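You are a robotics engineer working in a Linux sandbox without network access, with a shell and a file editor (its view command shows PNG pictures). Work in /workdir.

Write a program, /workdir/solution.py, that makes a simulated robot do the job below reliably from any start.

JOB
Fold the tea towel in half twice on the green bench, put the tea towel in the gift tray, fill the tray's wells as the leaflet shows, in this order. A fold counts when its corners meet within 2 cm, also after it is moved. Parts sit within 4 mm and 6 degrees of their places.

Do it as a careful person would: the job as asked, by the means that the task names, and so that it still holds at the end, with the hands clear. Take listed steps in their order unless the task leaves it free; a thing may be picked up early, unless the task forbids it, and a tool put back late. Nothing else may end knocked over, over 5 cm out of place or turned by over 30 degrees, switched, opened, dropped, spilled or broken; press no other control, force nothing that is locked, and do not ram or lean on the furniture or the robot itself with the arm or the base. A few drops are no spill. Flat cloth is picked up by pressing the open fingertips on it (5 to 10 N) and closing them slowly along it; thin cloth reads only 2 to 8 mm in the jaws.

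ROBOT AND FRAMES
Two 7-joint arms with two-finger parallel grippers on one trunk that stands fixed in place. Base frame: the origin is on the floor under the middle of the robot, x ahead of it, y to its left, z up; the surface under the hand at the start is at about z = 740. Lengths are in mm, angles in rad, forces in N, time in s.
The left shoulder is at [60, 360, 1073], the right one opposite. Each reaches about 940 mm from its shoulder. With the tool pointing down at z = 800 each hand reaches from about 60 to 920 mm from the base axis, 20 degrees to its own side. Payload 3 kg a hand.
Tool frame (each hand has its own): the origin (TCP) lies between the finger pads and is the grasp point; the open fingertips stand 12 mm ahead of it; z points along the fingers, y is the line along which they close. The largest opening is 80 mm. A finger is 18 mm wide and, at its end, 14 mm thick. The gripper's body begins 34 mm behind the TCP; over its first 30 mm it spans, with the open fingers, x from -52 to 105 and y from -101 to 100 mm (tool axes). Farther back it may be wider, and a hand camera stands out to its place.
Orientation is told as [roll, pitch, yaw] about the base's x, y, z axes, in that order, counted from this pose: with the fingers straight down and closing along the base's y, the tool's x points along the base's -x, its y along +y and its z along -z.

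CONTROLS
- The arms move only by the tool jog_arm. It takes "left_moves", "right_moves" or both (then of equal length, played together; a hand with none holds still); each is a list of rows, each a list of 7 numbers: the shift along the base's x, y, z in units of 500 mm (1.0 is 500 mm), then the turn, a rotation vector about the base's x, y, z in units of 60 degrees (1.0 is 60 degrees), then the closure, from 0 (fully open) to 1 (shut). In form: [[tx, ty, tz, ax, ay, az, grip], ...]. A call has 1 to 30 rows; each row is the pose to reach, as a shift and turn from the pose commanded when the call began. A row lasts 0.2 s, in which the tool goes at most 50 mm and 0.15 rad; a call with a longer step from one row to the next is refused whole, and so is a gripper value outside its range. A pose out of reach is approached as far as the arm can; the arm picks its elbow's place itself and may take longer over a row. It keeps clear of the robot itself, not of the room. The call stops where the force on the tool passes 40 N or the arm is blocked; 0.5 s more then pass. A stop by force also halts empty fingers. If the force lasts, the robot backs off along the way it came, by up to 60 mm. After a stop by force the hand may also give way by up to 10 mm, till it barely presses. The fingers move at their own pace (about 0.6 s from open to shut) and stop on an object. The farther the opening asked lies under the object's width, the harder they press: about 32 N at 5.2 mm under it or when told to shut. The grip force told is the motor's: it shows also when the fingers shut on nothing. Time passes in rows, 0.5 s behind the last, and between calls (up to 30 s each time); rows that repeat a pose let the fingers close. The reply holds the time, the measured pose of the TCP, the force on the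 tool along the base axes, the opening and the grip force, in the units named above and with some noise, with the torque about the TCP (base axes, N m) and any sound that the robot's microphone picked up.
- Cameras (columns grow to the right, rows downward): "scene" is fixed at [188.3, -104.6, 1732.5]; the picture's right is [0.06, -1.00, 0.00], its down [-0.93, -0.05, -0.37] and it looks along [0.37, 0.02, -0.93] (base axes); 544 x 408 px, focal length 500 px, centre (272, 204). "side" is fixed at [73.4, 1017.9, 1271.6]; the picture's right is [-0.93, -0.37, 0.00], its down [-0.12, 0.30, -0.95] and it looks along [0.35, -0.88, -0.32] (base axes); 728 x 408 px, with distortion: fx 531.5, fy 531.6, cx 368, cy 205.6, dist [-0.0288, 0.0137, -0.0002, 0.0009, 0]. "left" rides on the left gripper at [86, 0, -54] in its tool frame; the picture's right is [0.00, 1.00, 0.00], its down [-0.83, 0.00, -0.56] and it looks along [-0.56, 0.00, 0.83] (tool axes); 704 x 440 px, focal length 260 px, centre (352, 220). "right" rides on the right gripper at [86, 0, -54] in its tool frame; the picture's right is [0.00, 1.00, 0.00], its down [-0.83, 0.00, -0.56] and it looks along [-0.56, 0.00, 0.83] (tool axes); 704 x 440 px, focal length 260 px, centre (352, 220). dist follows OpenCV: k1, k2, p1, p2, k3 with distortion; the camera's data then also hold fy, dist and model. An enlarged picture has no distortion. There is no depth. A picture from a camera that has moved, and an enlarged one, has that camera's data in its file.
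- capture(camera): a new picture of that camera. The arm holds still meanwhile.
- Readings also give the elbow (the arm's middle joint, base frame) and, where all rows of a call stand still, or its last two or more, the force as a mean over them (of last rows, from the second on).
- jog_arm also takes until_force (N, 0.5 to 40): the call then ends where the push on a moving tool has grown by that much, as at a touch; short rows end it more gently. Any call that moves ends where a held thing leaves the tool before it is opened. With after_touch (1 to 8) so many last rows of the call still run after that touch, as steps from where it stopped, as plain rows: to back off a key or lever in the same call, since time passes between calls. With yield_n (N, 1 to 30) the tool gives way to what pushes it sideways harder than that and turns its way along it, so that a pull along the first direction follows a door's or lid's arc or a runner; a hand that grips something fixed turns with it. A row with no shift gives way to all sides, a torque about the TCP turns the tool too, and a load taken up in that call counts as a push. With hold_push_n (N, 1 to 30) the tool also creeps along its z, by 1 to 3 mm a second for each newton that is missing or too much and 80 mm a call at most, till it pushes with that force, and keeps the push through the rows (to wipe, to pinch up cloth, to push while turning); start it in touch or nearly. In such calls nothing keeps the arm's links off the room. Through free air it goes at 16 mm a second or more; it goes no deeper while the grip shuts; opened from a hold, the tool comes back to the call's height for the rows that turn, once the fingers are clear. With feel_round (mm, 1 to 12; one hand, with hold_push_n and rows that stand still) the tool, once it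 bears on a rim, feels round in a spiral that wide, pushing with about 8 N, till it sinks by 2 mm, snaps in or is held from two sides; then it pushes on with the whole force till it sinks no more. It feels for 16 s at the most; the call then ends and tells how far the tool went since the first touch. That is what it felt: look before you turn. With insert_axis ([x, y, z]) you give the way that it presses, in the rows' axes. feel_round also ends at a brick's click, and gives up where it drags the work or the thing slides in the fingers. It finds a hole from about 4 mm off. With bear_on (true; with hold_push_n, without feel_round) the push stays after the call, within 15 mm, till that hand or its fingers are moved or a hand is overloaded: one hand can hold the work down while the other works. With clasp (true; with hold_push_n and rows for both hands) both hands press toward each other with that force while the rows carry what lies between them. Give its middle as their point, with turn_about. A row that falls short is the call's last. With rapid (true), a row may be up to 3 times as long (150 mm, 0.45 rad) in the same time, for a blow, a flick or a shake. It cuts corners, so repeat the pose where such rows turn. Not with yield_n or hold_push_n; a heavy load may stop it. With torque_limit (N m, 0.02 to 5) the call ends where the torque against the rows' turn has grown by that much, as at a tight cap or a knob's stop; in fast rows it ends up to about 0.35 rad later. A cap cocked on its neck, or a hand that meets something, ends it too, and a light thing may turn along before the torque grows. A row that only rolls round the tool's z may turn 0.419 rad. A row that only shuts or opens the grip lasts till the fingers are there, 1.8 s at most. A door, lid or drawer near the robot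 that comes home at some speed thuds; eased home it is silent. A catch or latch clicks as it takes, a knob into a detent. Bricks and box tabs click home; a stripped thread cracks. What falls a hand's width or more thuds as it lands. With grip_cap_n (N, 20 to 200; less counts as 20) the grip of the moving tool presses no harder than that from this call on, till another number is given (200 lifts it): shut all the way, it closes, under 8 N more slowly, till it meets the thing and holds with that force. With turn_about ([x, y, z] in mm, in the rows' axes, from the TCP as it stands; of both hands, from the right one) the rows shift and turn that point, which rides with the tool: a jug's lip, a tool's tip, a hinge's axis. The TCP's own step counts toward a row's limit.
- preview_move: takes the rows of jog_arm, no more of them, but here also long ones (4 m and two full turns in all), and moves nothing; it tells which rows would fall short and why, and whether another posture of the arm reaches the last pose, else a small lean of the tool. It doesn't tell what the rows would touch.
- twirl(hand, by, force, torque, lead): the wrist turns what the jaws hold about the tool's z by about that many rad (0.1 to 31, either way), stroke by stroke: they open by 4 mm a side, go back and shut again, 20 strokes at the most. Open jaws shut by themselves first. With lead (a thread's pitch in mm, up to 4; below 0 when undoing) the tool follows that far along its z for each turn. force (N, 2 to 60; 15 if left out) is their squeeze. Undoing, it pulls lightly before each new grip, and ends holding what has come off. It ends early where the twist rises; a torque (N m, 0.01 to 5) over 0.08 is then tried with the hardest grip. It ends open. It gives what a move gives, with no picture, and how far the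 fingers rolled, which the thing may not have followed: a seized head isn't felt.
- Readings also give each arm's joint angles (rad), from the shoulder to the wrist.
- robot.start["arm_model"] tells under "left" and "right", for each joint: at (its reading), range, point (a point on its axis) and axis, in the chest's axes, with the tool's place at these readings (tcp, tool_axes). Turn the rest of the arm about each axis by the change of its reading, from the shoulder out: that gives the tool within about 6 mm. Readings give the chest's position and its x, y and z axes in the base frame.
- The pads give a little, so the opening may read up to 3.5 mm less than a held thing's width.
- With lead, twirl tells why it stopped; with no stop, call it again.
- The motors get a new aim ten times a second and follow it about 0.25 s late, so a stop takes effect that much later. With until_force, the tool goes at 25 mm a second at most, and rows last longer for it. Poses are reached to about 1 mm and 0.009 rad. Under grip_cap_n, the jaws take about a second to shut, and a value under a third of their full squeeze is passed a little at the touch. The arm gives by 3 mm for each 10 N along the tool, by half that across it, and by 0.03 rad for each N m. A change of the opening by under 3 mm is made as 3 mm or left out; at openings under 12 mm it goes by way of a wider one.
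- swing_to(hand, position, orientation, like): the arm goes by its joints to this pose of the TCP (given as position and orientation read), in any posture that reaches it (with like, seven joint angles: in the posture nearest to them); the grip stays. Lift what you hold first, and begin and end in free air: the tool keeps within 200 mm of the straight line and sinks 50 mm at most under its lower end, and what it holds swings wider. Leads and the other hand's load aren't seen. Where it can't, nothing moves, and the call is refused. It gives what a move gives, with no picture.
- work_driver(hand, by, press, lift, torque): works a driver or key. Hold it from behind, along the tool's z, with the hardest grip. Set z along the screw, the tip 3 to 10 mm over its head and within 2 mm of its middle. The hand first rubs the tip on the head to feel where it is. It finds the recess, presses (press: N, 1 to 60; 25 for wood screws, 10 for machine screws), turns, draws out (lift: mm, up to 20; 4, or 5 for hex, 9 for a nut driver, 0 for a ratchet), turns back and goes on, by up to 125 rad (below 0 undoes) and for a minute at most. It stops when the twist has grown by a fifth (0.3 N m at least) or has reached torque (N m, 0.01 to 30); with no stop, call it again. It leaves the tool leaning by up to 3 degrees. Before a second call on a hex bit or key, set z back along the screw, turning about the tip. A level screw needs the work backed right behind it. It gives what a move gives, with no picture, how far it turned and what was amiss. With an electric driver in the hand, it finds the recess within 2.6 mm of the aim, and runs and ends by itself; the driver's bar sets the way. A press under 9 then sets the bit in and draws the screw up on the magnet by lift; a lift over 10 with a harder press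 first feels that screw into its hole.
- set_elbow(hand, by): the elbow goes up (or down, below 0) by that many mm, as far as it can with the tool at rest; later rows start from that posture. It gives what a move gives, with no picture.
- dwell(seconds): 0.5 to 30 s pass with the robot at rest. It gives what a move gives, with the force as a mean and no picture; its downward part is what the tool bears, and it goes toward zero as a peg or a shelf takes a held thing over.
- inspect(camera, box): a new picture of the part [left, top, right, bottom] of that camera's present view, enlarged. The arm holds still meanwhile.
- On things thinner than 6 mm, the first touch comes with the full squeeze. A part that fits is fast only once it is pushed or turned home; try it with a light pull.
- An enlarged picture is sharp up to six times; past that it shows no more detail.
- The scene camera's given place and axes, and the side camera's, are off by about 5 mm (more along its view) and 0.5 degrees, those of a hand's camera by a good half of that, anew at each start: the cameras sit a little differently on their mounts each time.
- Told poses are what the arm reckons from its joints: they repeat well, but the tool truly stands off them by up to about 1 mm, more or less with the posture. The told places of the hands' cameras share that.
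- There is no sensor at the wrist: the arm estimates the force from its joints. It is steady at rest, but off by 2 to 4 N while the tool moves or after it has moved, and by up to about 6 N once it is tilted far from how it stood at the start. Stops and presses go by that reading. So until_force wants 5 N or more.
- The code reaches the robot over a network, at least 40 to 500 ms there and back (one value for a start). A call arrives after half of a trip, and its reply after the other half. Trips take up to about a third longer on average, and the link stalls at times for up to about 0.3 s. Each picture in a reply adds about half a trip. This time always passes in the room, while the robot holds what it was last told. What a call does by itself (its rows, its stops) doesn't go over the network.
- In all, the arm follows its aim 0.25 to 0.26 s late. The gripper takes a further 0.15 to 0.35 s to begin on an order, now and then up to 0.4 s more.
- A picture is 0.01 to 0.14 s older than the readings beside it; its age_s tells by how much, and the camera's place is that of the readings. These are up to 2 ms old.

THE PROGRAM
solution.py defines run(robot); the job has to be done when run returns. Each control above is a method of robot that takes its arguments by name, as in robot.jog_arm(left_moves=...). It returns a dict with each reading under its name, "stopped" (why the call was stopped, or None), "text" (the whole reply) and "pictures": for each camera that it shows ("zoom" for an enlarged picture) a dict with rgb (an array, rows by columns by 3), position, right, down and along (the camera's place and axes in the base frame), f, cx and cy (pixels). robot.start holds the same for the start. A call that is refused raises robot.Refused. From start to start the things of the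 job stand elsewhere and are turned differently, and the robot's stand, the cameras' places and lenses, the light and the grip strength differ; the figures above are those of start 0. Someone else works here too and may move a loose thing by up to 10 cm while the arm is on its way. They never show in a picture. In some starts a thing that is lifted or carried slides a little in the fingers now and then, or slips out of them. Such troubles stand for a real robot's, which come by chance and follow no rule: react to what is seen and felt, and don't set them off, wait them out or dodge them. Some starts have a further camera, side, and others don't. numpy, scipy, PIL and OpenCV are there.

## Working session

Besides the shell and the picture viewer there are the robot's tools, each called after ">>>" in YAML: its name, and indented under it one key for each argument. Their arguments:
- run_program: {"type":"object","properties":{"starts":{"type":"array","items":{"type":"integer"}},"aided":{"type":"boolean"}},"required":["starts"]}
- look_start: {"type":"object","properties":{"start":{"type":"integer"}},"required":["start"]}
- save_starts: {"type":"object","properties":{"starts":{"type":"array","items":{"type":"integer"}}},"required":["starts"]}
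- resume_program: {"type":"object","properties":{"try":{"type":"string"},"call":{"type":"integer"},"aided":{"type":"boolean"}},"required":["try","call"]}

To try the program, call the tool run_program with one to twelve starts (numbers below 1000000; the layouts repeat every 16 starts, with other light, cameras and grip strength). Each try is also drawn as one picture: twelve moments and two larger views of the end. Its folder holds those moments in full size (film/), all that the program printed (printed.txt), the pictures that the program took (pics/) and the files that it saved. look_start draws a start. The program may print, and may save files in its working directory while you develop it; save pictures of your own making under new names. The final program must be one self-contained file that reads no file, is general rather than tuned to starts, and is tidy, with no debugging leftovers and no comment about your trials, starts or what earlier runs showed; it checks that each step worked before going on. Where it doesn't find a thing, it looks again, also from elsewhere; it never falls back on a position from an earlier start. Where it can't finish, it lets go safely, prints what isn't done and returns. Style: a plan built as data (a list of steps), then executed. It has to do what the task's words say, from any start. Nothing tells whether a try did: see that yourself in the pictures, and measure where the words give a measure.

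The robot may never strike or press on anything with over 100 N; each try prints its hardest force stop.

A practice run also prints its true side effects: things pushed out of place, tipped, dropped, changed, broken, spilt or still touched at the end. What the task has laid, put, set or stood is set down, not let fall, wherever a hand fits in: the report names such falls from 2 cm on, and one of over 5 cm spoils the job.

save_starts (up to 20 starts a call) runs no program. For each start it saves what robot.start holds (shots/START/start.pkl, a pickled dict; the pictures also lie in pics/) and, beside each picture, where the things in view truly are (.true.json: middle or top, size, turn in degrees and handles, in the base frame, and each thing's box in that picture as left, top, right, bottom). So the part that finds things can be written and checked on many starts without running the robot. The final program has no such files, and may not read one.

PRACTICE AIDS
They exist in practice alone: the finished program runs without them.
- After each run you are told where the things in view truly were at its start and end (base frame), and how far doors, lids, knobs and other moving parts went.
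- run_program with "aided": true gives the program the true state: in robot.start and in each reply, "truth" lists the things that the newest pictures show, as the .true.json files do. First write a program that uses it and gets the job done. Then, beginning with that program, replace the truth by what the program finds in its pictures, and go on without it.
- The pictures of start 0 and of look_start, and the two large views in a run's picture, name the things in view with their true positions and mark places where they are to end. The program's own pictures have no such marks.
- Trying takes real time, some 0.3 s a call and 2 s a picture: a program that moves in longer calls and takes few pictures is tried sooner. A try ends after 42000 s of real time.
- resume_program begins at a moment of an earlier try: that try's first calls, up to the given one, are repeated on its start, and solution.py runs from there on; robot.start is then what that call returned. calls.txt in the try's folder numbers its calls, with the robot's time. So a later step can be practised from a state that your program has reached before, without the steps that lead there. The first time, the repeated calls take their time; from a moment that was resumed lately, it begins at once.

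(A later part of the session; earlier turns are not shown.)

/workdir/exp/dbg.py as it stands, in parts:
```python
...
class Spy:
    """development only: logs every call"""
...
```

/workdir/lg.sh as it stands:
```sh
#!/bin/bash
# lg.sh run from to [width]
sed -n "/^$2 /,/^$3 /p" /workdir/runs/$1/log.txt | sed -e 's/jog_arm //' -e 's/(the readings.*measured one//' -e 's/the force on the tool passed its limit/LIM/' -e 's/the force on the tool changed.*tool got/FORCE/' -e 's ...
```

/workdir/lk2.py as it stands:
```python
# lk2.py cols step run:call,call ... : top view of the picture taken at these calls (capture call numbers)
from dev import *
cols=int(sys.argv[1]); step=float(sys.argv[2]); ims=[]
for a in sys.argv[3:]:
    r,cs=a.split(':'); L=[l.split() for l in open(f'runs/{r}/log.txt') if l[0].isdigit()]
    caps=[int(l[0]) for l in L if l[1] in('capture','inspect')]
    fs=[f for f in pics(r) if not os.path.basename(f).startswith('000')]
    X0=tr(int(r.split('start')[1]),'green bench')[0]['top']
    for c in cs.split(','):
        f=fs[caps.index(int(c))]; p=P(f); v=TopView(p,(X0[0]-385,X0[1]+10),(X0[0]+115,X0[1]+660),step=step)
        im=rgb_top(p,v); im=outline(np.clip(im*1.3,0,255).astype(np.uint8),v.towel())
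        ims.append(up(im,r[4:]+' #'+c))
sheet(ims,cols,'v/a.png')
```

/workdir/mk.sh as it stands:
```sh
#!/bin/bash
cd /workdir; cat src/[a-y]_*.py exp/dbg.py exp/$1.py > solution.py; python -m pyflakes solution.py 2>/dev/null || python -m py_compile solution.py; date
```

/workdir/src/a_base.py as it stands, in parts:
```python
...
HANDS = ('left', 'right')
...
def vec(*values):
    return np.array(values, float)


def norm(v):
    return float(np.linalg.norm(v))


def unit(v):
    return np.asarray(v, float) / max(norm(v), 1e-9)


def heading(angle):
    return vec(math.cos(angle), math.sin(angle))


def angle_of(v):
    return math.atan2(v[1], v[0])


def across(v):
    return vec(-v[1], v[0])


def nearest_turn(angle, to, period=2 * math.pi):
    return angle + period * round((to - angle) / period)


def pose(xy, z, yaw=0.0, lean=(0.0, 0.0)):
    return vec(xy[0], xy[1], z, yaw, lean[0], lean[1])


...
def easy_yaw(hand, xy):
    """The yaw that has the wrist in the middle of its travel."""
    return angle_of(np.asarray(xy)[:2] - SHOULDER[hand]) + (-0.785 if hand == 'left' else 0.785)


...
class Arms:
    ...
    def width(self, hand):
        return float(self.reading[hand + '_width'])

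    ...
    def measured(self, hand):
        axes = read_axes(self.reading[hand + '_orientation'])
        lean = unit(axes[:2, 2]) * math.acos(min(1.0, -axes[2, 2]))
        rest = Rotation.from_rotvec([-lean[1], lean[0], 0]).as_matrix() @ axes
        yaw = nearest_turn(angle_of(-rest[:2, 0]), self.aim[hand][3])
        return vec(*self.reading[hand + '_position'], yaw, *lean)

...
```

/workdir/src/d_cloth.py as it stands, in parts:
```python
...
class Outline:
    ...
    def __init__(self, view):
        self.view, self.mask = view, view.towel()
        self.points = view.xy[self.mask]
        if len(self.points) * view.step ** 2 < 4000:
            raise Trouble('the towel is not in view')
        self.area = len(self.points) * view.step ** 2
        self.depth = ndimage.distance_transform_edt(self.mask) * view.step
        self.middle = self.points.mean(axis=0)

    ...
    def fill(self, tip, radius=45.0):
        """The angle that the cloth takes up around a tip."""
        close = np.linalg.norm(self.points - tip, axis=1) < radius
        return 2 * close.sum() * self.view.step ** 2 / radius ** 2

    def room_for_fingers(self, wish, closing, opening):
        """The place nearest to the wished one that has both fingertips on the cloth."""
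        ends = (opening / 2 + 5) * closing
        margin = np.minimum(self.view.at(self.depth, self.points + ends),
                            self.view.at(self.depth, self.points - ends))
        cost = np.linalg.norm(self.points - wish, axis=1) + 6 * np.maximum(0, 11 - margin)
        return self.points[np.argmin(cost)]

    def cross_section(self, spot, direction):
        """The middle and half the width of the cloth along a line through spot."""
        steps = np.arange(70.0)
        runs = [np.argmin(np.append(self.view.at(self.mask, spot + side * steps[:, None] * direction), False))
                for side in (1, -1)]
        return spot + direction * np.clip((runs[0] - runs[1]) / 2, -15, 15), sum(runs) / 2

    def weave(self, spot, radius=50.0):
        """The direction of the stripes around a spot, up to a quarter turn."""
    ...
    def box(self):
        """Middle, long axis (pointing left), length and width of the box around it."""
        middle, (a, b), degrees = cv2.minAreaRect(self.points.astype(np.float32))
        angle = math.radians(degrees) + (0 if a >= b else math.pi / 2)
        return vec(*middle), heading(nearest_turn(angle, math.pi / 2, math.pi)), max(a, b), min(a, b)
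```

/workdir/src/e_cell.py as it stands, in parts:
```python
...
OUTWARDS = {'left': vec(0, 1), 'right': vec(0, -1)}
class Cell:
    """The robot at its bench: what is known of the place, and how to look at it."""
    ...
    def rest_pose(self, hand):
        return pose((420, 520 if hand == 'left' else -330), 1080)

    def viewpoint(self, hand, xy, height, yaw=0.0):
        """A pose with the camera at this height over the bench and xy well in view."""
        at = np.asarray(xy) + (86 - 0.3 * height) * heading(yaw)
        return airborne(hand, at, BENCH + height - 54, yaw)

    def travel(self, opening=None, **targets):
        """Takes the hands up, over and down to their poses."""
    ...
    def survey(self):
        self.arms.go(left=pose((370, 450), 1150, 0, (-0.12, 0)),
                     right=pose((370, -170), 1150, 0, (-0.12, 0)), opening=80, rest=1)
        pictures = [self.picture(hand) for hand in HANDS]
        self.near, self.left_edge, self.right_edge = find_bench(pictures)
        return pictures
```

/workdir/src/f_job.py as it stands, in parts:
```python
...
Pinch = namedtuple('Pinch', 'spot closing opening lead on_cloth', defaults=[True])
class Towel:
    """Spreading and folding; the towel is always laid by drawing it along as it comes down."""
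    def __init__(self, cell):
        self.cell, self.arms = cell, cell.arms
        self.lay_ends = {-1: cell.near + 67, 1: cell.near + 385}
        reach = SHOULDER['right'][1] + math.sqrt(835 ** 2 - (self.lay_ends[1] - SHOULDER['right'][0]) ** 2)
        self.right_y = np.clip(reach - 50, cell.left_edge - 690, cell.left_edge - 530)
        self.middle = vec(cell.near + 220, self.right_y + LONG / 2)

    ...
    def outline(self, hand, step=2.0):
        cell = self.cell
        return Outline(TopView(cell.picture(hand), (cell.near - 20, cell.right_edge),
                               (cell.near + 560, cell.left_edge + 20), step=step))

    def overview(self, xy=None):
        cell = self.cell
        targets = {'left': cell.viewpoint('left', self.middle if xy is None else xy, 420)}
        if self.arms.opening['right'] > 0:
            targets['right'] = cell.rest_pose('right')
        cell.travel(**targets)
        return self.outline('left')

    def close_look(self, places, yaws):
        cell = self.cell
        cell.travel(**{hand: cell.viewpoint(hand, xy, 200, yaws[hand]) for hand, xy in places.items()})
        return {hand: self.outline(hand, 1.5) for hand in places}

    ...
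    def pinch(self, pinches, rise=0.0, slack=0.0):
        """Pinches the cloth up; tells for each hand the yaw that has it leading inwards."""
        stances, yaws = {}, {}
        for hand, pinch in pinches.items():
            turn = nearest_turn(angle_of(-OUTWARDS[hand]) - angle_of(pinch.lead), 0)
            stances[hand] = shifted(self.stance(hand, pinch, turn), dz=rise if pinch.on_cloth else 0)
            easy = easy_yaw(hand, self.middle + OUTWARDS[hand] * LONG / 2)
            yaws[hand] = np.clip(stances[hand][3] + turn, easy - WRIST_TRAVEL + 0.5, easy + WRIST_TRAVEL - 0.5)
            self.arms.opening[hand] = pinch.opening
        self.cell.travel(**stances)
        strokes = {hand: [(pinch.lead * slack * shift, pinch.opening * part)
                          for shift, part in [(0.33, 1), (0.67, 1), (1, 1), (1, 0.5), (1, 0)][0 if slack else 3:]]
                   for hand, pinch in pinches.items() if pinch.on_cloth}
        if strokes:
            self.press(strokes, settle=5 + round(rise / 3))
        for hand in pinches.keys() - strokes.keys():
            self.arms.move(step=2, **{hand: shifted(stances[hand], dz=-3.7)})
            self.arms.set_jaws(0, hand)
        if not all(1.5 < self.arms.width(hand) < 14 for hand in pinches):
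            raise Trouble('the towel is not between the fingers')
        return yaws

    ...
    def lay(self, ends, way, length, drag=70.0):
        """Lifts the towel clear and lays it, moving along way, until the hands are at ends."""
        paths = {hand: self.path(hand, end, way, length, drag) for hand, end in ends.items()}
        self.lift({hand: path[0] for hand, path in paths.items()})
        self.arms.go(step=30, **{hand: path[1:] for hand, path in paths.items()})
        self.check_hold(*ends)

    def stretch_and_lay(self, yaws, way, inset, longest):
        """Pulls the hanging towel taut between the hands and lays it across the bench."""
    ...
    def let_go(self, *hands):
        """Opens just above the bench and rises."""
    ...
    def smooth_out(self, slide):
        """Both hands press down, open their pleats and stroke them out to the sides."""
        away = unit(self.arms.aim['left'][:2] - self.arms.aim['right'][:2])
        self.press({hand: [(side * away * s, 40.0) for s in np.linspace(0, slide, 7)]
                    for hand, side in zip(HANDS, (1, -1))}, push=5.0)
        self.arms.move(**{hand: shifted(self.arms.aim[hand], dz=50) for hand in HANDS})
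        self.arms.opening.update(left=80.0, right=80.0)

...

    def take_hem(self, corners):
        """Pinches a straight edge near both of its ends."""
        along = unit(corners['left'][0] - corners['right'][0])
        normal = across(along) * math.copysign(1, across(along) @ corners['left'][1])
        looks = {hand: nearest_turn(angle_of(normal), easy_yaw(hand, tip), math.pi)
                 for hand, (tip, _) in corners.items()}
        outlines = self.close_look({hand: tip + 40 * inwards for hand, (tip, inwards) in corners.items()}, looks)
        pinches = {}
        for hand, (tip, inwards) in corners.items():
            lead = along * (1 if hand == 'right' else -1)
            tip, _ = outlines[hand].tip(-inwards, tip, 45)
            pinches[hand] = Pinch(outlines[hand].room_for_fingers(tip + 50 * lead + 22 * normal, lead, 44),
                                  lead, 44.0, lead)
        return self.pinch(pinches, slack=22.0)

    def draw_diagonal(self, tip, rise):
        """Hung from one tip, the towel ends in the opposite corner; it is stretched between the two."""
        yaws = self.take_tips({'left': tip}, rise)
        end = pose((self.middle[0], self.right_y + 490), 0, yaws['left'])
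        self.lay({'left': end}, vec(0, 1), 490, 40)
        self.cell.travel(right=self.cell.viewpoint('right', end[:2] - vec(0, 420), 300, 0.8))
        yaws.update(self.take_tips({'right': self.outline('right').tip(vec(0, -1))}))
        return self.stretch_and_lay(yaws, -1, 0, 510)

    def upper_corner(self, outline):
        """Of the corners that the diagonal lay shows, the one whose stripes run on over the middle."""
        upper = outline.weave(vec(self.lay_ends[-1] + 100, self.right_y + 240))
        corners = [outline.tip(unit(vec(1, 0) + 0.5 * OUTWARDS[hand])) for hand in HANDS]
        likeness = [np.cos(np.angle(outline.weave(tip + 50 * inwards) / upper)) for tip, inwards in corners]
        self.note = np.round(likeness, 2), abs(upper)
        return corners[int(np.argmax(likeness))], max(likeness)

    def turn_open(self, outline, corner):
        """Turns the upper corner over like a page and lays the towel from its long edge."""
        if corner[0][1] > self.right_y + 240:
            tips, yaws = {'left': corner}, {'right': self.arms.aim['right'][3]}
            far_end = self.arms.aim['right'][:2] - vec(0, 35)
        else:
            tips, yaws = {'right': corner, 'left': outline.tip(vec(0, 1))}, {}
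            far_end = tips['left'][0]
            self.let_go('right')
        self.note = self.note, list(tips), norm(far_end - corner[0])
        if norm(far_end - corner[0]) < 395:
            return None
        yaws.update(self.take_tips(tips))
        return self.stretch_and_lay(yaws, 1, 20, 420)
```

View /workdir/v/a.png

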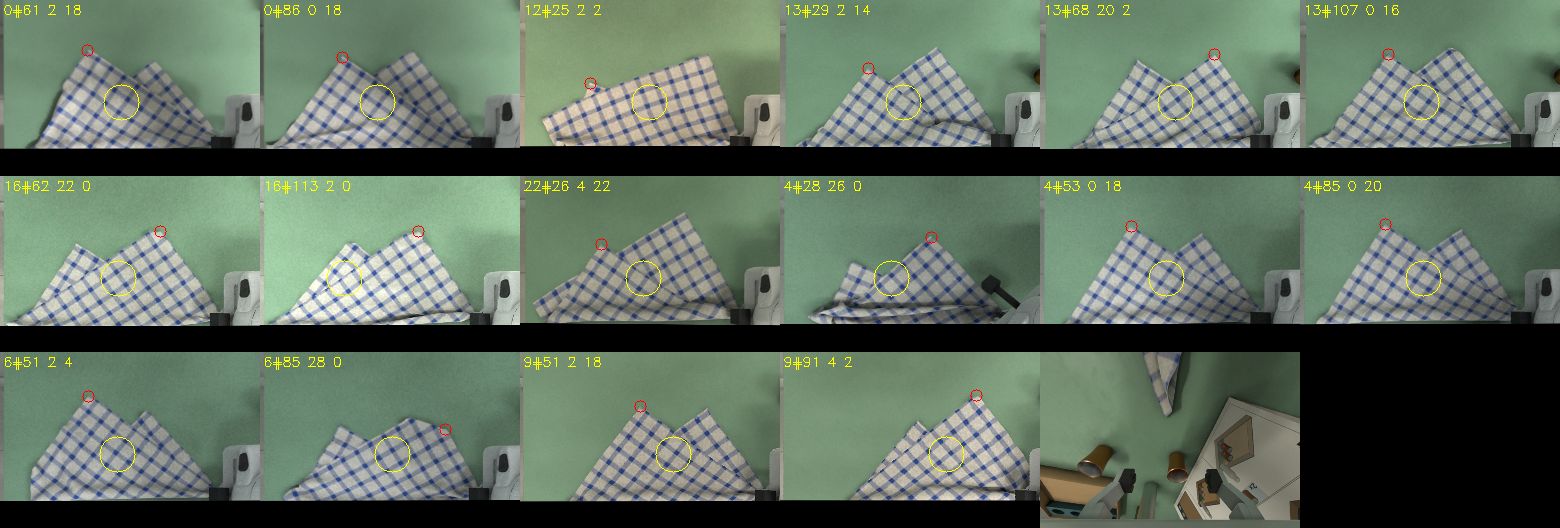

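```bash
cd /workdir && python - <<'EOF'
s=open('src/d_cloth.py').read()
s=s.replace("view.step ** 2 < 4000","view.step ** 2 < 1200")
open('src/d_cloth.py','w').write(s)
s=open('src/e_cell.py').read()
s=s.replace("def viewpoint(self, hand, xy, height, yaw=0.0):","def viewpoint(self, hand, xy, height, yaw=0.0, ahead=0.3):").replace("(86 - 0.3 * height)","(86 - ahead * height)")
open('src/e_cell.py','w').write(s)
s=open('src/f_job.py').read()
def rep(a,b,new):
    global s
    i=s.index(a); j=s.index(b,i) if b else len(s); s=s[:i]+new+s[j:]
s=s.replace("cell.near + 385","cell.near + 365").replace("else xy, 420)}","else xy, 420, ahead=0.45)}").replace("< 14 for hand in pinches","< 20 for hand in pinches")
rep("    def upper_corner","    def turn_open",'''    def upper_corner(self, outline):
        """Of the corners that the diagonal lay shows, the one whose stripes run on over the middle."""
        corners = [outline.tip(unit(vec(1, 0) + 0.5 * OUTWARDS[hand])) for hand in HANDS]
        upper = outline.weave(vec(self.lay_ends[-1] + 95, (corners[0][0][1] + corners[1][0][1]) / 2))
        unlike = [abs(nearest_turn(outline.weave(tip + 55 * inwards) - upper, 0, math.pi / 2))
                  for tip, inwards in corners]
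        return corners[int(np.argmin([max(u, 0.14) - 1e-4 * c[0][0] for u, c in zip(unlike, corners)]))]

''')
s=s.replace("        self.note = self.note, list(tips), norm(far_end - corner[0])\n","")
rep("    def take_hem","    def draw_diagonal",'''    def take_hem(self, corners, gather=False, inset=42):
        """Pinches a straight edge near both of its ends."""
        along = unit(corners['left'][0] - corners['right'][0])
        normal = across(along) * math.copysign(1, across(along) @ corners['left'][1])
        looks = {hand: nearest_turn(angle_of(normal), easy_yaw(hand, tip), math.pi)
                 for hand, (tip, _) in corners.items()}
        outlines = self.close_look({hand: tip + 40 * inwards for hand, (tip, inwards) in corners.items()}, looks)
        pinches = {}
        for hand, (tip, inwards) in corners.items():
            lead = along * (1 if hand == 'right' else -1)
            tip, inwards = outlines[hand].tip(-inwards, tip, 45)
            if gather:
                spot, half = outlines[hand].cross_section(tip + 36 * inwards, across(inwards))
                pinches[hand] = Pinch(spot, across(inwards), 44.0, lead)
            else:
                spot = outlines[hand].room_for_fingers(tip + inset * lead + 20 * normal, lead, 44)
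                pinches[hand] = Pinch(spot, lead, 44.0, lead)
        return self.pinch(pinches, slack=0.0 if gather else 22.0)

''')
open('src/f_job.py','w').write(s)
EOF
cat > exp/common.py <<'EOF'
def harness(robot):
    robot=Spy(robot); cell=Cell(robot); cell.survey(); t=Towel(cell); A=cell.arms
    def note(tag,taut=0):
        c=robot.cor; d={h:np.linalg.norm(c-A.measured(h)[:3],axis=1) for h in HANDS}
        robot.log.write(f"## #{robot.n} {tag} {taut or 0:.0f} "+' '.join(f"{h[0]} c{d[h].argmin()} {np.sort(d[h])[:2].astype(int)} w{A.width(h)}" for h in HANDS)+f" open {robot.open}\n")
    def flat():
        c=robot.cor; i=np.argsort(c[:,0]); n=c[i[:2]][np.argsort(c[i[:2],1])]; f=c[i[2:]][np.argsort(c[i[2:],1])]; d=lambda a,b:norm((a-b)[:2])
        return f"open {robot.open} near {450-d(*n):.0f} far {450-d(*f):.0f} R {320-d(n[0],f[0]):.0f} L {320-d(n[1],f[1]):.0f} skew {d(n[0],f[1])-d(n[1],f[0]):.0f} z{(np.r_[n[:,2],f[:,2]]-741).astype(int)}"
    def look(xy=None,say=True):
        o=t.overview(xy); m,ax,L,W=o.box()
        if say: robot.log.write(f"##    look #{robot.n} box {L:.0f} {W:.0f} area {o.area/1440:.0f} {flat()}\n")
        return o
    return robot,cell,t,A,note,look,flat
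EOF
cat > exp/t4.py <<'EOF'
def run(robot):
    robot,cell,t,A,note,look,flat=harness(robot)
    def best(o):
        tips=[o.tip(heading(a)) for a in np.arange(0,2*math.pi,math.pi/6)]
        return max(tips,key=lambda t:norm(t[0]-o.middle)-70*o.fill(t[0]))
    o=look((cell.near+200,cell.left_edge-420),False); tip=best(o); k0=int(robot.start['left_position'][0]*10); passes=0
    for i in range(4):
        try:
            taut=t.draw_diagonal(tip,6 if i==0 else 0); note('draw',taut); t.let_go('left'); o=look(say=False)
            tip=t.upper_corner(o)
            if taut<470: t.let_go(*HANDS); continue
            taut=t.turn_open(o,tip); note(f'open',taut); t.let_go(*HANDS)
            if taut is None: continue
            way=1
            while passes<3:
                o=look()
                tips={h:o.tip(unit(vec(-way,0)+0.8*OUTWARDS[h])) for h in HANDS}
                a,b=tips['left'][0],tips['right'][0]
                if not(o.area>0.72*144000 and 405<norm(a-b)<475): break
                way=-way; passes+=1; v=k0%2
                yaws=t.take_hem(tips,gather=v==1)
                note(f'hem v{v} way {way}',t.stretch_and_lay(yaws,way,[62,30][v],[345,420][v])); t.smooth_out([45,25][v])
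            else:
                look(); return
            tip=min(tips.values(),key=lambda t:abs(o.fill(t[0])-1.57))
        except Trouble as e:
            note('TROUBLE '+str(e))
            held=[h for h in HANDS if A.opening[h]<5 and A.width(h)>0.6 and A.aim[h][2]>800]
            if held:
                other='left' if held[0]=='right' else 'right'
                t.let_go(other); cell.travel(**{other:cell.rest_pose(other)})
                t.lay({held[0]:pose(t.middle+OUTWARDS[held[0]]*150,0,A.aim[held[0]][3])},OUTWARDS[held[0]],400,0)
            t.let_go(*HANDS); o=look(); tip=best(o)
EOF
sed -i 's#exp/dbg.py exp#exp/dbg.py exp/common.py exp#' mk.sh; ./mk.sh t4; python mock.py '[(500,200,180,300,.3),(500,300,200,400,.4),(540,330,320,450,0)]'
```

```text
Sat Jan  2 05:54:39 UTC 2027
mock ok 174.9000000000001
```

>>> run_program:
  starts: [0,4,6,12,13,9,16,22]
  aided: true

```text
start 0: the program ran to its end; ended at 260 s after 99 calls; force stops 0; side effects: none; picture: runs/026_start0/film.png
truly, at the start (base frame, mm): tea towel middle [498.0, 166.0, 758.0], its own corners [[425.0, 119.0, 741.0], [477.0, 52.0, 741.0], [505.0, 241.0, 741.0], [437.0, 270.0, 742.0]], 26% lying open; green bench top [695.0, -50.0, 740.0], turned 90.0 degrees; gift tray top [500.0, -293.0, 744.0], turned 90.0 degrees; copper cup middle [760.0, -293.0, 770.0], turned -135.0 degrees; copper cup middle [707.0, -95.0, 770.0], turned 84.0 degrees; tea tin middle [729.0, -210.0, 775.0], turned -135.0 degrees; pocket flask middle [740.0, -418.0, 820.0], turned -178.0 degrees; gift tray middle [500.0, -330.0, 757.0], turned -90.0 degrees
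truly, at the end (base frame, mm): tea towel middle [523.0, 295.0, 742.0], its own corners [[370.0, 65.0, 741.0], [673.0, 78.0, 741.0], [677.0, 526.0, 749.0], [356.0, 514.0, 741.0]], 96% lying open; green bench top [695.0, -50.0, 740.0], turned 90.0 degrees; gift tray top [500.0, -293.0, 744.0], turned 90.0 degrees; copper cup middle [760.0, -293.0, 770.0], turned -135.0 degrees; copper cup middle [707.0, -95.0, 770.0], turned 84.0 degrees; tea tin middle [729.0, -210.0, 775.0], turned -135.0 degrees; pocket flask middle [740.0, -418.0, 820.0], turned -178.0 degrees; gift tray middle [500.0, -330.0, 757.0], turned -90.0 degrees

start 4: the program ran to its end; ended at 508 s after 175 calls; force stops 1, the hardest at 48 N; side effects: none; picture: runs/026_start4/film.png
truly, at the start (base frame, mm): tea towel middle [423.0, 206.0, 757.0], its own corners [[384.0, 123.0, 741.0], [470.0, 92.0, 741.0], [375.0, 312.0, 741.0], [327.0, 231.0, 748.0]], 29% lying open; green bench top [595.0, 50.0, 740.0], turned 90.0 degrees; gift tray top [400.0, -193.0, 744.0], turned 90.0 degrees; copper cup middle [655.0, -164.0, 770.0], turned 138.0 degrees; copper cup middle [638.0, 12.0, 770.0], turned -98.0 degrees; tea tin middle [488.0, -7.0, 775.0], turned 15.0 degrees; pocket flask middle [666.0, -290.0, 820.0], turned -115.0 degrees; gift tray middle [400.0, -230.0, 757.0], turned -90.0 degrees; large mug box middle [890.0, -390.0, 840.0], turned -88.0 degrees; gift leaflet middle [842.0, -62.0, 873.0], turned -93.0 degrees; large mug box middle [890.0, -500.0, 840.0], turned -91.0 degrees
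truly, at the end (base frame, mm): tea towel middle [526.0, 415.0, 747.0], its own corners [[600.0, 135.0, 759.0], [504.0, 400.0, 744.0], [355.0, 633.0, 756.0], [563.0, 571.0, 741.0]], 39% lying open; green bench top [595.0, 50.0, 740.0], turned 90.0 degrees; gift tray top [400.0, -193.0, 744.0], turned 90.0 degrees; copper cup middle [655.0, -164.0, 770.0], turned 138.0 degrees; copper cup middle [638.0, 12.0, 770.0], turned -98.0 degrees; tea tin middle [488.0, -7.0, 775.0], turned 15.0 degrees; pocket flask middle [666.0, -290.0, 820.0], turned -115.0 degrees; gift tray middle [400.0, -230.0, 757.0], turned -90.0 degrees

start 6: the program crashed; ended at 229 s after 87 calls; force stops 0; side effects: gt towel is still touched; picture: runs/026_start6/film.png
truly, at the start (base frame, mm): tea towel middle [489.0, 156.0, 758.0], its own corners [[401.0, 120.0, 741.0], [460.0, 44.0, 741.0], [519.0, 269.0, 741.0], [532.0, 320.0, 741.0]], 28% lying open; green bench top [695.0, -50.0, 740.0], turned 90.0 degrees; gift tray top [500.0, -293.0, 744.0], turned 90.0 degrees; copper cup middle [791.0, -47.0, 770.0], turned 67.0 degrees; copper cup middle [595.0, -81.0, 770.0], turned 21.0 degrees; tea tin middle [729.0, -365.0, 775.0], turned -179.0 degrees; pocket flask middle [743.0, -196.0, 820.0], turned 31.0 degrees; gift tray middle [500.0, -330.0, 757.0], turned -90.0 degrees
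truly, at the end (base frame, mm): tea towel middle [414.0, 311.0, 910.0], its own corners [[416.0, 254.0, 848.0], [449.0, 300.0, 1119.0], [461.0, 297.0, 777.0], [300.0, 324.0, 696.0]], 12% lying open; green bench top [695.0, -50.0, 740.0], turned 90.0 degrees; gift tray top [500.0, -293.0, 744.0], turned 90.0 degrees; copper cup middle [791.0, -47.0, 770.0], turned 67.0 degrees; copper cup middle [595.0, -81.0, 770.0], turned 21.0 degrees; tea tin middle [729.0, -365.0, 775.0], turned -179.0 degrees; pocket flask middle [743.0, -196.0, 820.0], turned 31.0 degrees
Traceback (most recent call last):
  File "solution.py", line 654, in run
    taut=t.turn_open(o,tip); note(f'open',taut); t.let_go(*HANDS)
  File "solution.py", line 600, in turn_open
    return self.stretch_and_lay(yaws, 1, 20, 420)
           ~~~~~~~~~~~~~~~~~~~~^^^^^^^^^^^^^^^^^^
  File "solution.py", line 511, in stretch_and_lay
    self.check_hold(*HANDS)
    ~~~~~~~~~~~~~~~^^^^^^^^
  File "solution.py", line 480, in check_hold
    raise Trouble(f'the towel has slipped out of the {hand} hand')
<run_path>.Trouble: the towel has slipped out of the left hand

During handling of the above exception, another exception occurred:

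Traceback (most recent call last):
  File "solution.py", line 674, in run
    t.lay({held[0]:pose(t.middle+OUTWARDS[held[0]]*150,0,A.aim[held[0]][3])},OUTWARDS[held[0]],400,0)
    ~~~~~^^^^^^^^^^^^^^^^^^^^^^^^^^^^^^^^^^^^^^^^^^^^^^^^^^^^^^^^^^^^^^^^^^^^^^^^^^^^^^^^^^^^^^^^^^^^
  File "solution.py", line 499, in lay
    self.lift({hand: path[0] for hand, path in paths.items()})
    ~~~~~~~~~^^^^^^^^^^^^^^^^^^^^^^^^^^^^^^^^^^^^^^^^^^^^^^^^^
  File "solution.py", line 487, in lift
    self.arms.go(step=40, rest=2, within=25, **{hand: [rises[hand], starts[hand]] for hand in starts})
    ~~~~~~~~~~~~^^^^^^^^^^^^^^^^^^^^^^^^^^^^^^^^^^^^^^^^^^^^^^^^^^^^^^^^^^^^^^^^^^^^^^^^^^^^^^^^^^^^^^
  File "solution.py", line 175, in go
    raise Trouble(f'the {hand} hand stayed {miss:.0f} mm short: {stopped}')
<run_path>.Trouble: the right hand stayed 270 mm short: None

start 12: the program crashed; ended at 74 s after 33 calls; force stops 0; side effects: none; picture: runs/026_start12/film.png
truly, at the start (base frame, mm): tea towel middle [414.0, 227.0, 755.0], its own corners [[376.0, 155.0, 741.0], [448.0, 114.0, 745.0], [373.0, 339.0, 741.0], [305.0, 349.0, 741.0]], 30% lying open; green bench top [645.0, 0.0, 740.0], turned 90.0 degrees; gift tray top [450.0, -243.0, 744.0], turned 90.0 degrees; copper cup middle [716.0, -53.0, 770.0], turned -96.0 degrees; copper cup middle [708.0, -138.0, 770.0], turned 49.0 degrees; tea tin middle [730.0, -265.0, 775.0], turned 8.0 degrees; pocket flask middle [619.0, -82.0, 820.0], turned 153.0 degrees; gift tray middle [450.0, -280.0, 757.0], turned -90.0 degrees; gift leaflet middle [900.0, -50.0, 873.0], turned -90.0 degrees; large mug box middle [940.0, -440.0, 840.0], turned -88.0 degrees
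truly, at the end (base frame, mm): tea towel middle [393.0, 320.0, 744.0], its own corners [[367.0, 53.0, 741.0], [534.0, 182.0, 741.0], [391.0, 586.0, 741.0], [483.0, 480.0, 744.0]], 56% lying open; green bench top [645.0, 0.0, 740.0], turned 90.0 degrees; gift tray top [450.0, -243.0, 744.0], turned 90.0 degrees; copper cup middle [716.0, -53.0, 770.0], turned -96.0 degrees; copper cup middle [708.0, -138.0, 770.0], turned 49.0 degrees; tea tin middle [730.0, -265.0, 775.0], turned 8.0 degrees; pocket flask middle [619.0, -82.0, 820.0], turned 153.0 degrees; gift tray middle [450.0, -280.0, 757.0], turned -90.0 degrees
Traceback (most recent call last):
  File "solution.py", line 651, in run
    taut=t.draw_diagonal(tip,6 if i==0 else 0); note('draw',taut); t.let_go('left'); o=look(say=False)
  File "solution.py", line 573, in draw_diagonal
    yaws = self.take_tips({'left': tip}, rise)
  File "solution.py", line 550, in take_tips
    return self.pinch(pinches, rise)
           ~~~~~~~~~~^^^^^^^^^^^^^^^
  File "solution.py", line 464, in pinch
    self.cell.travel(**stances)
    ~~~~~~~~~~~~~~~~^^^^^^^^^^^
  File "solution.py", line 387, in travel
    self.arms.go(rest=1, opening=opening, **ways)
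    ~~~~~~~~~~~~^^^^^^^^^^^^^^^^^^^^^^^^^^^^^^^^^
  File "solution.py", line 175, in go
    raise Trouble(f'the {hand} hand stayed {miss:.0f} mm short: {stopped}')
<run_path>.Trouble: the left hand stayed 128 mm short: None

During handling of the above exception, another exception occurred:

Traceback (most recent call last):
  File "solution.py", line 675, in run
    t.let_go(*HANDS); o=look(); tip=best(o)
                        ~~~~^^
  File "solution.py", line 639, in look
    o=t.overview(xy); m,ax,L,W=o.box()
  File "solution.py", line 424, in overview
    cell.travel(**targets)
    ~~~~~~~~~~~^^^^^^^^^^^
  File "solution.py", line 387, in travel
    self.arms.go(rest=1, opening=opening, **ways)
    ~~~~~~~~~~~~^^^^^^^^^^^^^^^^^^^^^^^^^^^^^^^^^
  File "solution.py", line 175, in go
    raise Trouble(f'the {hand} hand stayed {miss:.0f} mm short: {stopped}')
<run_path>.Trouble: the left hand stayed 270 mm short: out of reach

start 13: the program ran to its end; ended at 381 s after 136 calls; force stops 0; side effects: none; picture: runs/026_start13/film.png
truly, at the start (base frame, mm): tea towel middle [535.0, 164.0, 758.0], its own corners [[487.0, 84.0, 741.0], [578.0, 65.0, 742.0], [505.0, 246.0, 741.0], [397.0, 157.0, 743.0]], 27% lying open; green bench top [695.0, -50.0, 740.0], turned 90.0 degrees; gift tray top [500.0, -293.0, 744.0], turned 90.0 degrees; copper cup middle [558.0, -52.0, 770.0], turned 6.0 degrees; copper cup middle [664.0, -107.0, 770.0], turned -70.0 degrees; tea tin middle [743.0, -363.0, 775.0], turned -110.0 degrees; pocket flask middle [721.0, -209.0, 820.0], turned -83.0 degrees; gift tray middle [500.0, -330.0, 757.0], turned -90.0 degrees; gift leaflet middle [917.0, -194.0, 873.0], turned -90.0 degrees
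truly, at the end (base frame, mm): tea towel middle [623.0, 316.0, 748.0], its own corners [[449.0, 527.0, 756.0], [719.0, 476.0, 742.0], [680.0, 44.0, 760.0], [581.0, 309.0, 741.0]], 41% lying open; green bench top [695.0, -50.0, 740.0], turned 90.0 degrees; gift tray top [500.0, -293.0, 744.0], turned 90.0 degrees; copper cup middle [558.0, -52.0, 770.0], turned 6.0 degrees; copper cup middle [664.0, -107.0, 770.0], turned -70.0 degrees; tea tin middle [743.0, -363.0, 775.0], turned -110.0 degrees; pocket flask middle [721.0, -209.0, 820.0], turned -83.0 degrees; gift tray middle [500.0, -330.0, 757.0], turned -90.0 degrees

start 9: the program ran to its end; ended at 368 s after 139 calls; force stops 0; side effects: none; picture: runs/026_start9/film.png
truly, at the start (base frame, mm): tea towel middle [618.0, 42.0, 757.0], its own corners [[529.0, 1.0, 741.0], [578.0, -72.0, 741.0], [660.0, 151.0, 741.0], [642.0, 190.0, 741.0]], 26% lying open; green bench top [795.0, -100.0, 740.0], turned 90.0 degrees; gift tray top [600.0, -343.0, 744.0], turned 90.0 degrees; copper cup middle [803.0, -202.0, 770.0], turned -45.0 degrees; copper cup middle [733.0, -113.0, 770.0], turned -43.0 degrees; tea tin middle [883.0, -505.0, 775.0], turned 59.0 degrees; pocket flask middle [805.0, -439.0, 820.0], turned 115.0 degrees; gift tray middle [600.0, -380.0, 757.0], turned -90.0 degrees
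truly, at the end (base frame, mm): tea towel middle [600.0, 176.0, 744.0], its own corners [[527.0, -33.0, 741.0], [703.0, -63.0, 741.0], [781.0, 378.0, 741.0], [466.0, 395.0, 741.0]], 79% lying open; green bench top [795.0, -100.0, 740.0], turned 90.0 degrees; gift tray top [600.0, -343.0, 744.0], turned 90.0 degrees; copper cup middle [803.0, -202.0, 770.0], turned -45.0 degrees; copper cup middle [733.0, -113.0, 770.0], turned -43.0 degrees; tea tin middle [883.0, -505.0, 775.0], turned 59.0 degrees; pocket flask middle [805.0, -439.0, 820.0], turned 115.0 degrees; gift tray middle [600.0, -380.0, 757.0], turned -90.0 degrees

start 16: the program ran to its end; ended at 265 s after 103 calls; force stops 0; side effects: none; picture: runs/026_start16/film.png
truly, at the start (base frame, mm): tea towel middle [498.0, 166.0, 758.0], its own corners [[425.0, 119.0, 741.0], [477.0, 52.0, 741.0], [505.0, 241.0, 741.0], [437.0, 270.0, 742.0]], 26% lying open; green bench top [695.0, -50.0, 740.0], turned 90.0 degrees; gift tray top [500.0, -293.0, 744.0], turned 90.0 degrees; copper cup middle [760.0, -293.0, 770.0], turned -135.0 degrees; copper cup middle [707.0, -95.0, 770.0], turned 84.0 degrees; tea tin middle [729.0, -210.0, 775.0], turned -135.0 degrees; pocket flask middle [740.0, -418.0, 820.0], turned -178.0 degrees; gift tray middle [500.0, -330.0, 757.0], turned -90.0 degrees
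truly, at the end (base frame, mm): tea towel middle [533.0, 285.0, 742.0], its own corners [[374.0, 55.0, 741.0], [676.0, 85.0, 741.0], [695.0, 514.0, 745.0], [418.0, 469.0, 741.0]], 96% lying open; green bench top [695.0, -50.0, 740.0], turned 90.0 degrees; gift tray top [500.0, -293.0, 744.0], turned 90.0 degrees; copper cup middle [760.0, -293.0, 770.0], turned -135.0 degrees; copper cup middle [707.0, -95.0, 770.0], turned 84.0 degrees; tea tin middle [729.0, -210.0, 775.0], turned -135.0 degrees; pocket flask middle [740.0, -418.0, 820.0], turned -178.0 degrees; gift tray middle [500.0, -330.0, 757.0], turned -90.0 degrees

start 22: the program ran to its end; ended at 387 s after 157 calls; force stops 0; side effects: none; picture: runs/026_start22/film.png
truly, at the start (base frame, mm): tea towel middle [489.0, 156.0, 758.0], its own corners [[401.0, 120.0, 741.0], [460.0, 44.0, 741.0], [519.0, 269.0, 741.0], [532.0, 320.0, 741.0]], 28% lying open; green bench top [695.0, -50.0, 740.0], turned 90.0 degrees; gift tray top [500.0, -293.0, 744.0], turned 90.0 degrees; copper cup middle [791.0, -47.0, 770.0], turned 67.0 degrees; copper cup middle [595.0, -81.0, 770.0], turned 21.0 degrees; tea tin middle [729.0, -365.0, 775.0], turned -179.0 degrees; pocket flask middle [743.0, -196.0, 820.0], turned 31.0 degrees; gift tray middle [500.0, -330.0, 757.0], turned -90.0 degrees
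truly, at the end (base frame, mm): tea towel middle [586.0, 250.0, 746.0], its own corners [[478.0, 23.0, 741.0], [725.0, 45.0, 741.0], [722.0, 479.0, 751.0], [492.0, 467.0, 741.0]], 76% lying open; green bench top [695.0, -50.0, 740.0], turned 90.0 degrees; gift tray top [500.0, -293.0, 744.0], turned 90.0 degrees; copper cup middle [791.0, -47.0, 770.0], turned 67.0 degrees; copper cup middle [595.0, -81.0, 770.0], turned 21.0 degrees; tea tin middle [729.0, -365.0, 775.0], turned -179.0 degrees; pocket flask middle [743.0, -196.0, 820.0], turned 31.0 degrees; gift tray middle [500.0, -330.0, 757.0], turned -90.0 degrees
```

```bash
cd /workdir; for d in runs/026_*; do echo $d; grep '^##' $d/log.txt | cut -c4-; done
```

```text
runs/026_start0
#20 draw 453 l c0 [ 33 114] w6.2 r c2 [ 34 267] w2.7 open 0.46
#44 draw 498 l c3 [ 25 268] w3.1 r c1 [ 21 241] w2.9 open 0.51
#57 open 380 l c2 [ 31 255] w2.7 r c1 [ 22 234] w2.9 open 0.76
   look #62 box 438 304 area 82 open 0.78 near 40 far 34 R 81 L 47 skew -12 z[0 0 0 0]
#70 hem v1 way -1 378 l c3 [ 28 287] w2.1 r c0 [ 35 227] w2.2 open 0.82
   look #74 box 460 322 area 95 open 0.89 near 7 far 22 R 54 L -0 skew 56 z[0 0 0 5]
#83 hem v1 way 1 394 l c2 [ 34 283] w2.7 r c1 [ 32 258] w2.9 open 0.89
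   look #87 box 463 329 area 100 open 0.96 near 4 far 11 R 18 L -2 skew 26 z[0 0 0 8]
#95 hem v1 way -1 399 l c3 [ 31 284] w2.7 r c0 [ 34 280] w2.5 open 0.91
   look #99 box 458 326 area 100 open 0.96 near 1 far 2 R 17 L -1 skew 15 z[0 0 0 8]
runs/026_start12
#20 draw 438 l c2 [ 83 143] w4.2 r c0 [ 33 200] w2.5 open 0.49
#32 TROUBLE the left hand stayed 128 mm short: None 0 l c1 [146 242] w80.1 r c0 [ 91 210] w79.5 open 0.56
runs/026_start13
#22 draw 510 l c3 [ 43 199] w2.0 r c1 [ 27 258] w2.7 open 0.52
#35 open 379 l c2 [ 45 189] w3.6 r c1 [ 27 198] w2.7 open 0.72
   look #40 box 434 299 area 78 open 0.78 near 73 far 22 R 110 L 99 skew 47 z[ 0  0  0 15]
#56 draw 489 l c0 [ 37 219] w3.1 r c2 [ 31 201] w3.8 open 0.45
#74 open 392 l c0 [ 27 206] w2.7 r c3 [ 12 198] w3.8 open 0.65
   look #79 box 461 255 area 70 open 0.67 near 2 far 46 R 120 L 124 skew 53 z[0 0 8 0]
#94 draw 470 l c1 [ 33 238] w3.4 r c3 [ 41 230] w4.0 open 0.46
#99 open 0 l c0 [397 415] w79.9 r c3 [ 41 227] w3.8 open 0.48
#118 draw 510 l c0 [ 39 268] w2.9 r c2 [ 36 238] w2.9 open 0.53
#131 open 397 l c1 [ 22 192] w10.6 r c2 [ 29 256] w2.9 open 0.4
   look #136 box 550 231 area 42 open 0.41 near 195 far 16 R 37 L 45 skew -319 z[ 0 15 19  1]
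runs/026_start16
#20 draw 435 l c0 [ 65 101] w4.2 r c2 [ 39 258] w2.7 open 0.45
#45 draw 487 l c3 [ 28 265] w2.7 r c1 [ 26 263] w2.7 open 0.51
#58 open 384 l c2 [ 40 221] w2.7 r c1 [ 27 260] w2.7 open 0.77
   look #63 box 435 317 area 86 open 0.84 near 45 far 9 R 47 L 82 skew 70 z[ 0  3  0 11]
#72 hem v0 way -1 321 l c3 [ 21 290] w2.3 r c0 [ 42 252] w2.3 open 0.84
   look #77 box 449 323 area 93 open 0.91 near 53 far 18 R 42 L 40 skew 111 z[0 0 0 4]
#85 hem v0 way 1 342 l c2 [ 32 258] w2.3 r c1 [ 40 262] w2.3 open 0.88
   look #89 box 454 323 area 96 open 0.94 near 28 far 16 R 38 L 25 skew 77 z[0 0 0 4]
#98 hem v0 way -1 306 l c3 [ 32 312] w2.7 r c0 [ 41 285] w3.0 open 0.89
   look #103 box 457 323 area 98 open 0.96 near 34 far 21 R 17 L 39 skew 97 z[0 0 0 4]
runs/026_start22
#21 draw 510 l c3 [ 53 226] w1.7 r c1 [ 33 277] w2.0 open 0.57
#34 open 396 l c2 [ 32 271] w3.1 r c1 [ 31 276] w2.0 open 0.89
   look #39 box 450 328 area 93 open 0.92 near -1 far 22 R 3 L 17 skew -4 z[ 8  0  0 16]
#45 TROUBLE the towel is not between the fingers 0 l c3 [ 42 270] w0.0 r c0 [ 29 285] w3.1 open 0.87
   look #50 box 445 310 area 93 open 0.92 near 12 far 2 R 10 L 8 skew -13 z[14  0  0  7]
#66 draw 510 l c2 [ 36 279] w2.8 r c0 [ 31 266] w3.1 open 0.53
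#84 open 400 l c2 [ 20 256] w2.5 r c1 [ 22 260] w3.1 open 0.79
   look #89 box 456 300 area 85 open 0.82 near 1 far 17 R 78 L 65 skew 31 z[10  0  0  0]
#97 hem v1 way -1 395 l c3 [ 29 287] w1.7 r c0 [ 31 285] w2.2 open 0.93
   look #101 box 455 318 area 98 open 0.97 near -1 far 2 R 2 L 1 skew 10 z[7 0 0 0]
#107 TROUBLE the left hand stayed 404 mm short: stopped in row 3 (right hand): the held thing left the tool; the commanded pose is now the measured one 0 l c2 [ 31 278] w2.2 r c1 [ 87 284] w0.0 open 0.91
   look #118 box 458 183 area 36 open 0.35 near 381 far 103 R 261 L 66 skew 223 z[ 0  0  0 14]
#134 draw 510 l c2 [ 30 264] w3.1 r c0 [ 26 243] w3.1 open 0.5
#152 open 388 l c2 [ 27 206] w3.1 r c1 [ 33 225] w2.8 open 0.72
   look #157 box 462 286 area 77 open 0.76 near 6 far 16 R 72 L 90 skew 35 z[ 0  0  0 10]
runs/026_start4
#22 draw 466 l c0 [ 50 171] w4.2 r c2 [ 44 270] w2.6 open 0.43
#46 draw 510 l c3 [ 27 268] w2.9 r c1 [ 28 250] w3.1 open 0.52
#58 open 381 l c2 [ 37 255] w2.6 r c1 [ 32 198] w4.7 open 0.74
   look #63 box 459 292 area 79 open 0.76 near 1 far 10 R 125 L 53 skew -17 z[0 0 8 0]
#69 TROUBLE the towel is not between the fingers 0 l c3 [ 38 244] w20.3 r c0 [ 17 204] w21.3 open 0.75
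   look #74 box 452 295 area 82 open 0.79 near 52 far 3 R 122 L 48 skew -48 z[14  1  6  0]
#92 draw 510 l c2 [ 22 266] w2.6 r c0 [ 37 246] w2.9 open 0.53
#111 open 410 l c2 [ 27 262] w2.6 r c1 [ 31 246] w2.9 open 0.8
   look #116 box 466 297 area 88 open 0.83 near -7 far 20 R 51 L 70 skew 27 z[0 0 5 0]
#125 hem v1 way -1 404 l c3 [ 32 286] w2.1 r c0 [ 22 273] w2.6 open 0.9
   look #129 box 460 327 area 101 open 0.98 near -1 far 19 R 23 L -3 skew 41 z[6 0 0 0]
#135 TROUBLE the towel is not between the fingers 0 l c2 [ 36 282] w2.6 r c1 [ 38 292] w0.0 open 0.9
   look #141 box 460 326 area 98 open 0.94 near -3 far 28 R 23 L 6 skew 40 z[5 0 0 9]
#158 draw 510 l c2 [ 26 273] w3.1 r c0 [ 39 244] w3.1 open 0.53
#170 open 407 l c3 [ 31 198] w1.6 r c0 [ 40 237] w3.1 open 0.38
   look #175 box 569 206 area 41 open 0.39 near 173 far 12 R 38 L 103 skew -374 z[ 3 15 18  0]
runs/026_start6
#22 draw 419 l c0 [26 84] w6.9 r c2 [ 63 223] w2.5 open 0.39
#46 draw 380 l c1 [21 25] w4.9 r c2 [ 37 254] w2.7 open 0.34
#70 draw 478 l c3 [ 23 256] w3.6 r c1 [ 21 277] w3.4 open 0.52
#82 TROUBLE the towel has slipped out of the left hand 0 l c1 [403 465] w0.0 r c1 [ 29 297] w3.4 open 0.15
runs/026_start9
#22 draw 390 l c0 [44 86] w4.6 r c2 [ 22 280] w2.1 open 0.41
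#47 draw 510 l c3 [ 30 268] w3.6 r c1 [ 32 265] w3.0 open 0.52
#60 open 371 l c2 [ 31 257] w2.5 r c1 [ 40 188] w2.9 open 0.73
   look #65 box 453 283 area 79 open 0.76 near 14 far 12 R 126 L 59 skew -21 z[0 0 0 0]
#73 hem v1 way -1 407 l c3 [ 33 288] w2.5 r c0 [ 27 215] w2.9 open 0.82
   look #77 box 454 330 area 92 open 0.88 near 55 far 21 R 73 L -3 skew -16 z[9 0 0 0]
#82 TROUBLE the towel is not between the fingers 0 l c2 [ 38 281] w2.9 r c1 [ 30 236] w1.3 open 0.81
   look #87 box 454 309 area 89 open 0.85 near 50 far 14 R 64 L 13 skew -22 z[10  0  0 10]
#104 draw 510 l c2 [ 24 276] w2.5 r c0 [ 13 259] w2.2 open 0.56
#122 open 418 l c2 [ 12 290] w1.8 r c1 [ 40 166] w2.5 open 0.75
   look #127 box 443 316 area 86 open 0.76 near 22 far 15 R 169 L 18 skew -35 z[0 1 0 0]
#135 hem v1 way -1 386 l c3 [ 35 286] w1.9 r c0 [ 58 217] w3.4 open 0.75
   look #139 box 454 316 area 83 open 0.79 near 18 far 2 R 141 L 5 skew -33 z[0 0 0 0]
```

```bash
cd /workdir && grep -h REACH runs/026_start{12,6}/log.txt | sed 's/out of reach, approached as far as the arm can//' | cut -c1-330 | head -5; ./lg.sh 026_start12 29 32 140; python lk2.py 5 2.2 026_start0:62,74,87,99 026_start13:40 026_start16:63,77,89,103 026_start13:79 026_start22:39,89,101 026_start4:63,116 026_start9:65,77,127,139 026_start4:129
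```

```text
32 jog_arm take_tips>pinch>travel t=74  | l [508 187 885] F[-0 1 -0] w80.1 | r [349 110 810] F[0 -0 0] w79.5 REACH left hand : row 2 (row 2: the arm would meet the other arm; short by 1.0 mm and 0.07 rad)
33 jog_arm look>overview>travel t=74  | l [508 186 908] F[-0 1 -1] w80.1 | r [349 110 810] F[1 -0 0] w79.5 REACH right hand : row 1 (row 1: the arm would meet the other arm; short by 38.0 mm and 0.0 rad)
87 jog_arm lay>lift t=229  | l [420 520 1080] F[-1 -0 -0] w79.9 | r [438 292 1145] F[-0 1 -1] w3.4 REACH right hand : row 9 (row 9: the arm would meet the other arm; short by 39.0 mm and 0.052 rad)
29 take_tips>close_look>travel t=66  | l [544 165 885] F[-1 1 -0] w80.1 | r [350 110 810] F[0 -0 -0] w79.5
30 capture take_tips>close_look>outline
31 take_tips>pinch>travel t=72  | l [512 186 885] F[0 2 -1] w80.1 | r [350 110 810] F[0 -1 -1] w79.5
32 take_tips>pinch>travel t=74  | l [508 187 885] F[-0 1 -0] w80.1 | r [349 110 810] F[0 -0 0] w79.5 REACH left hand out of reach, approache
```

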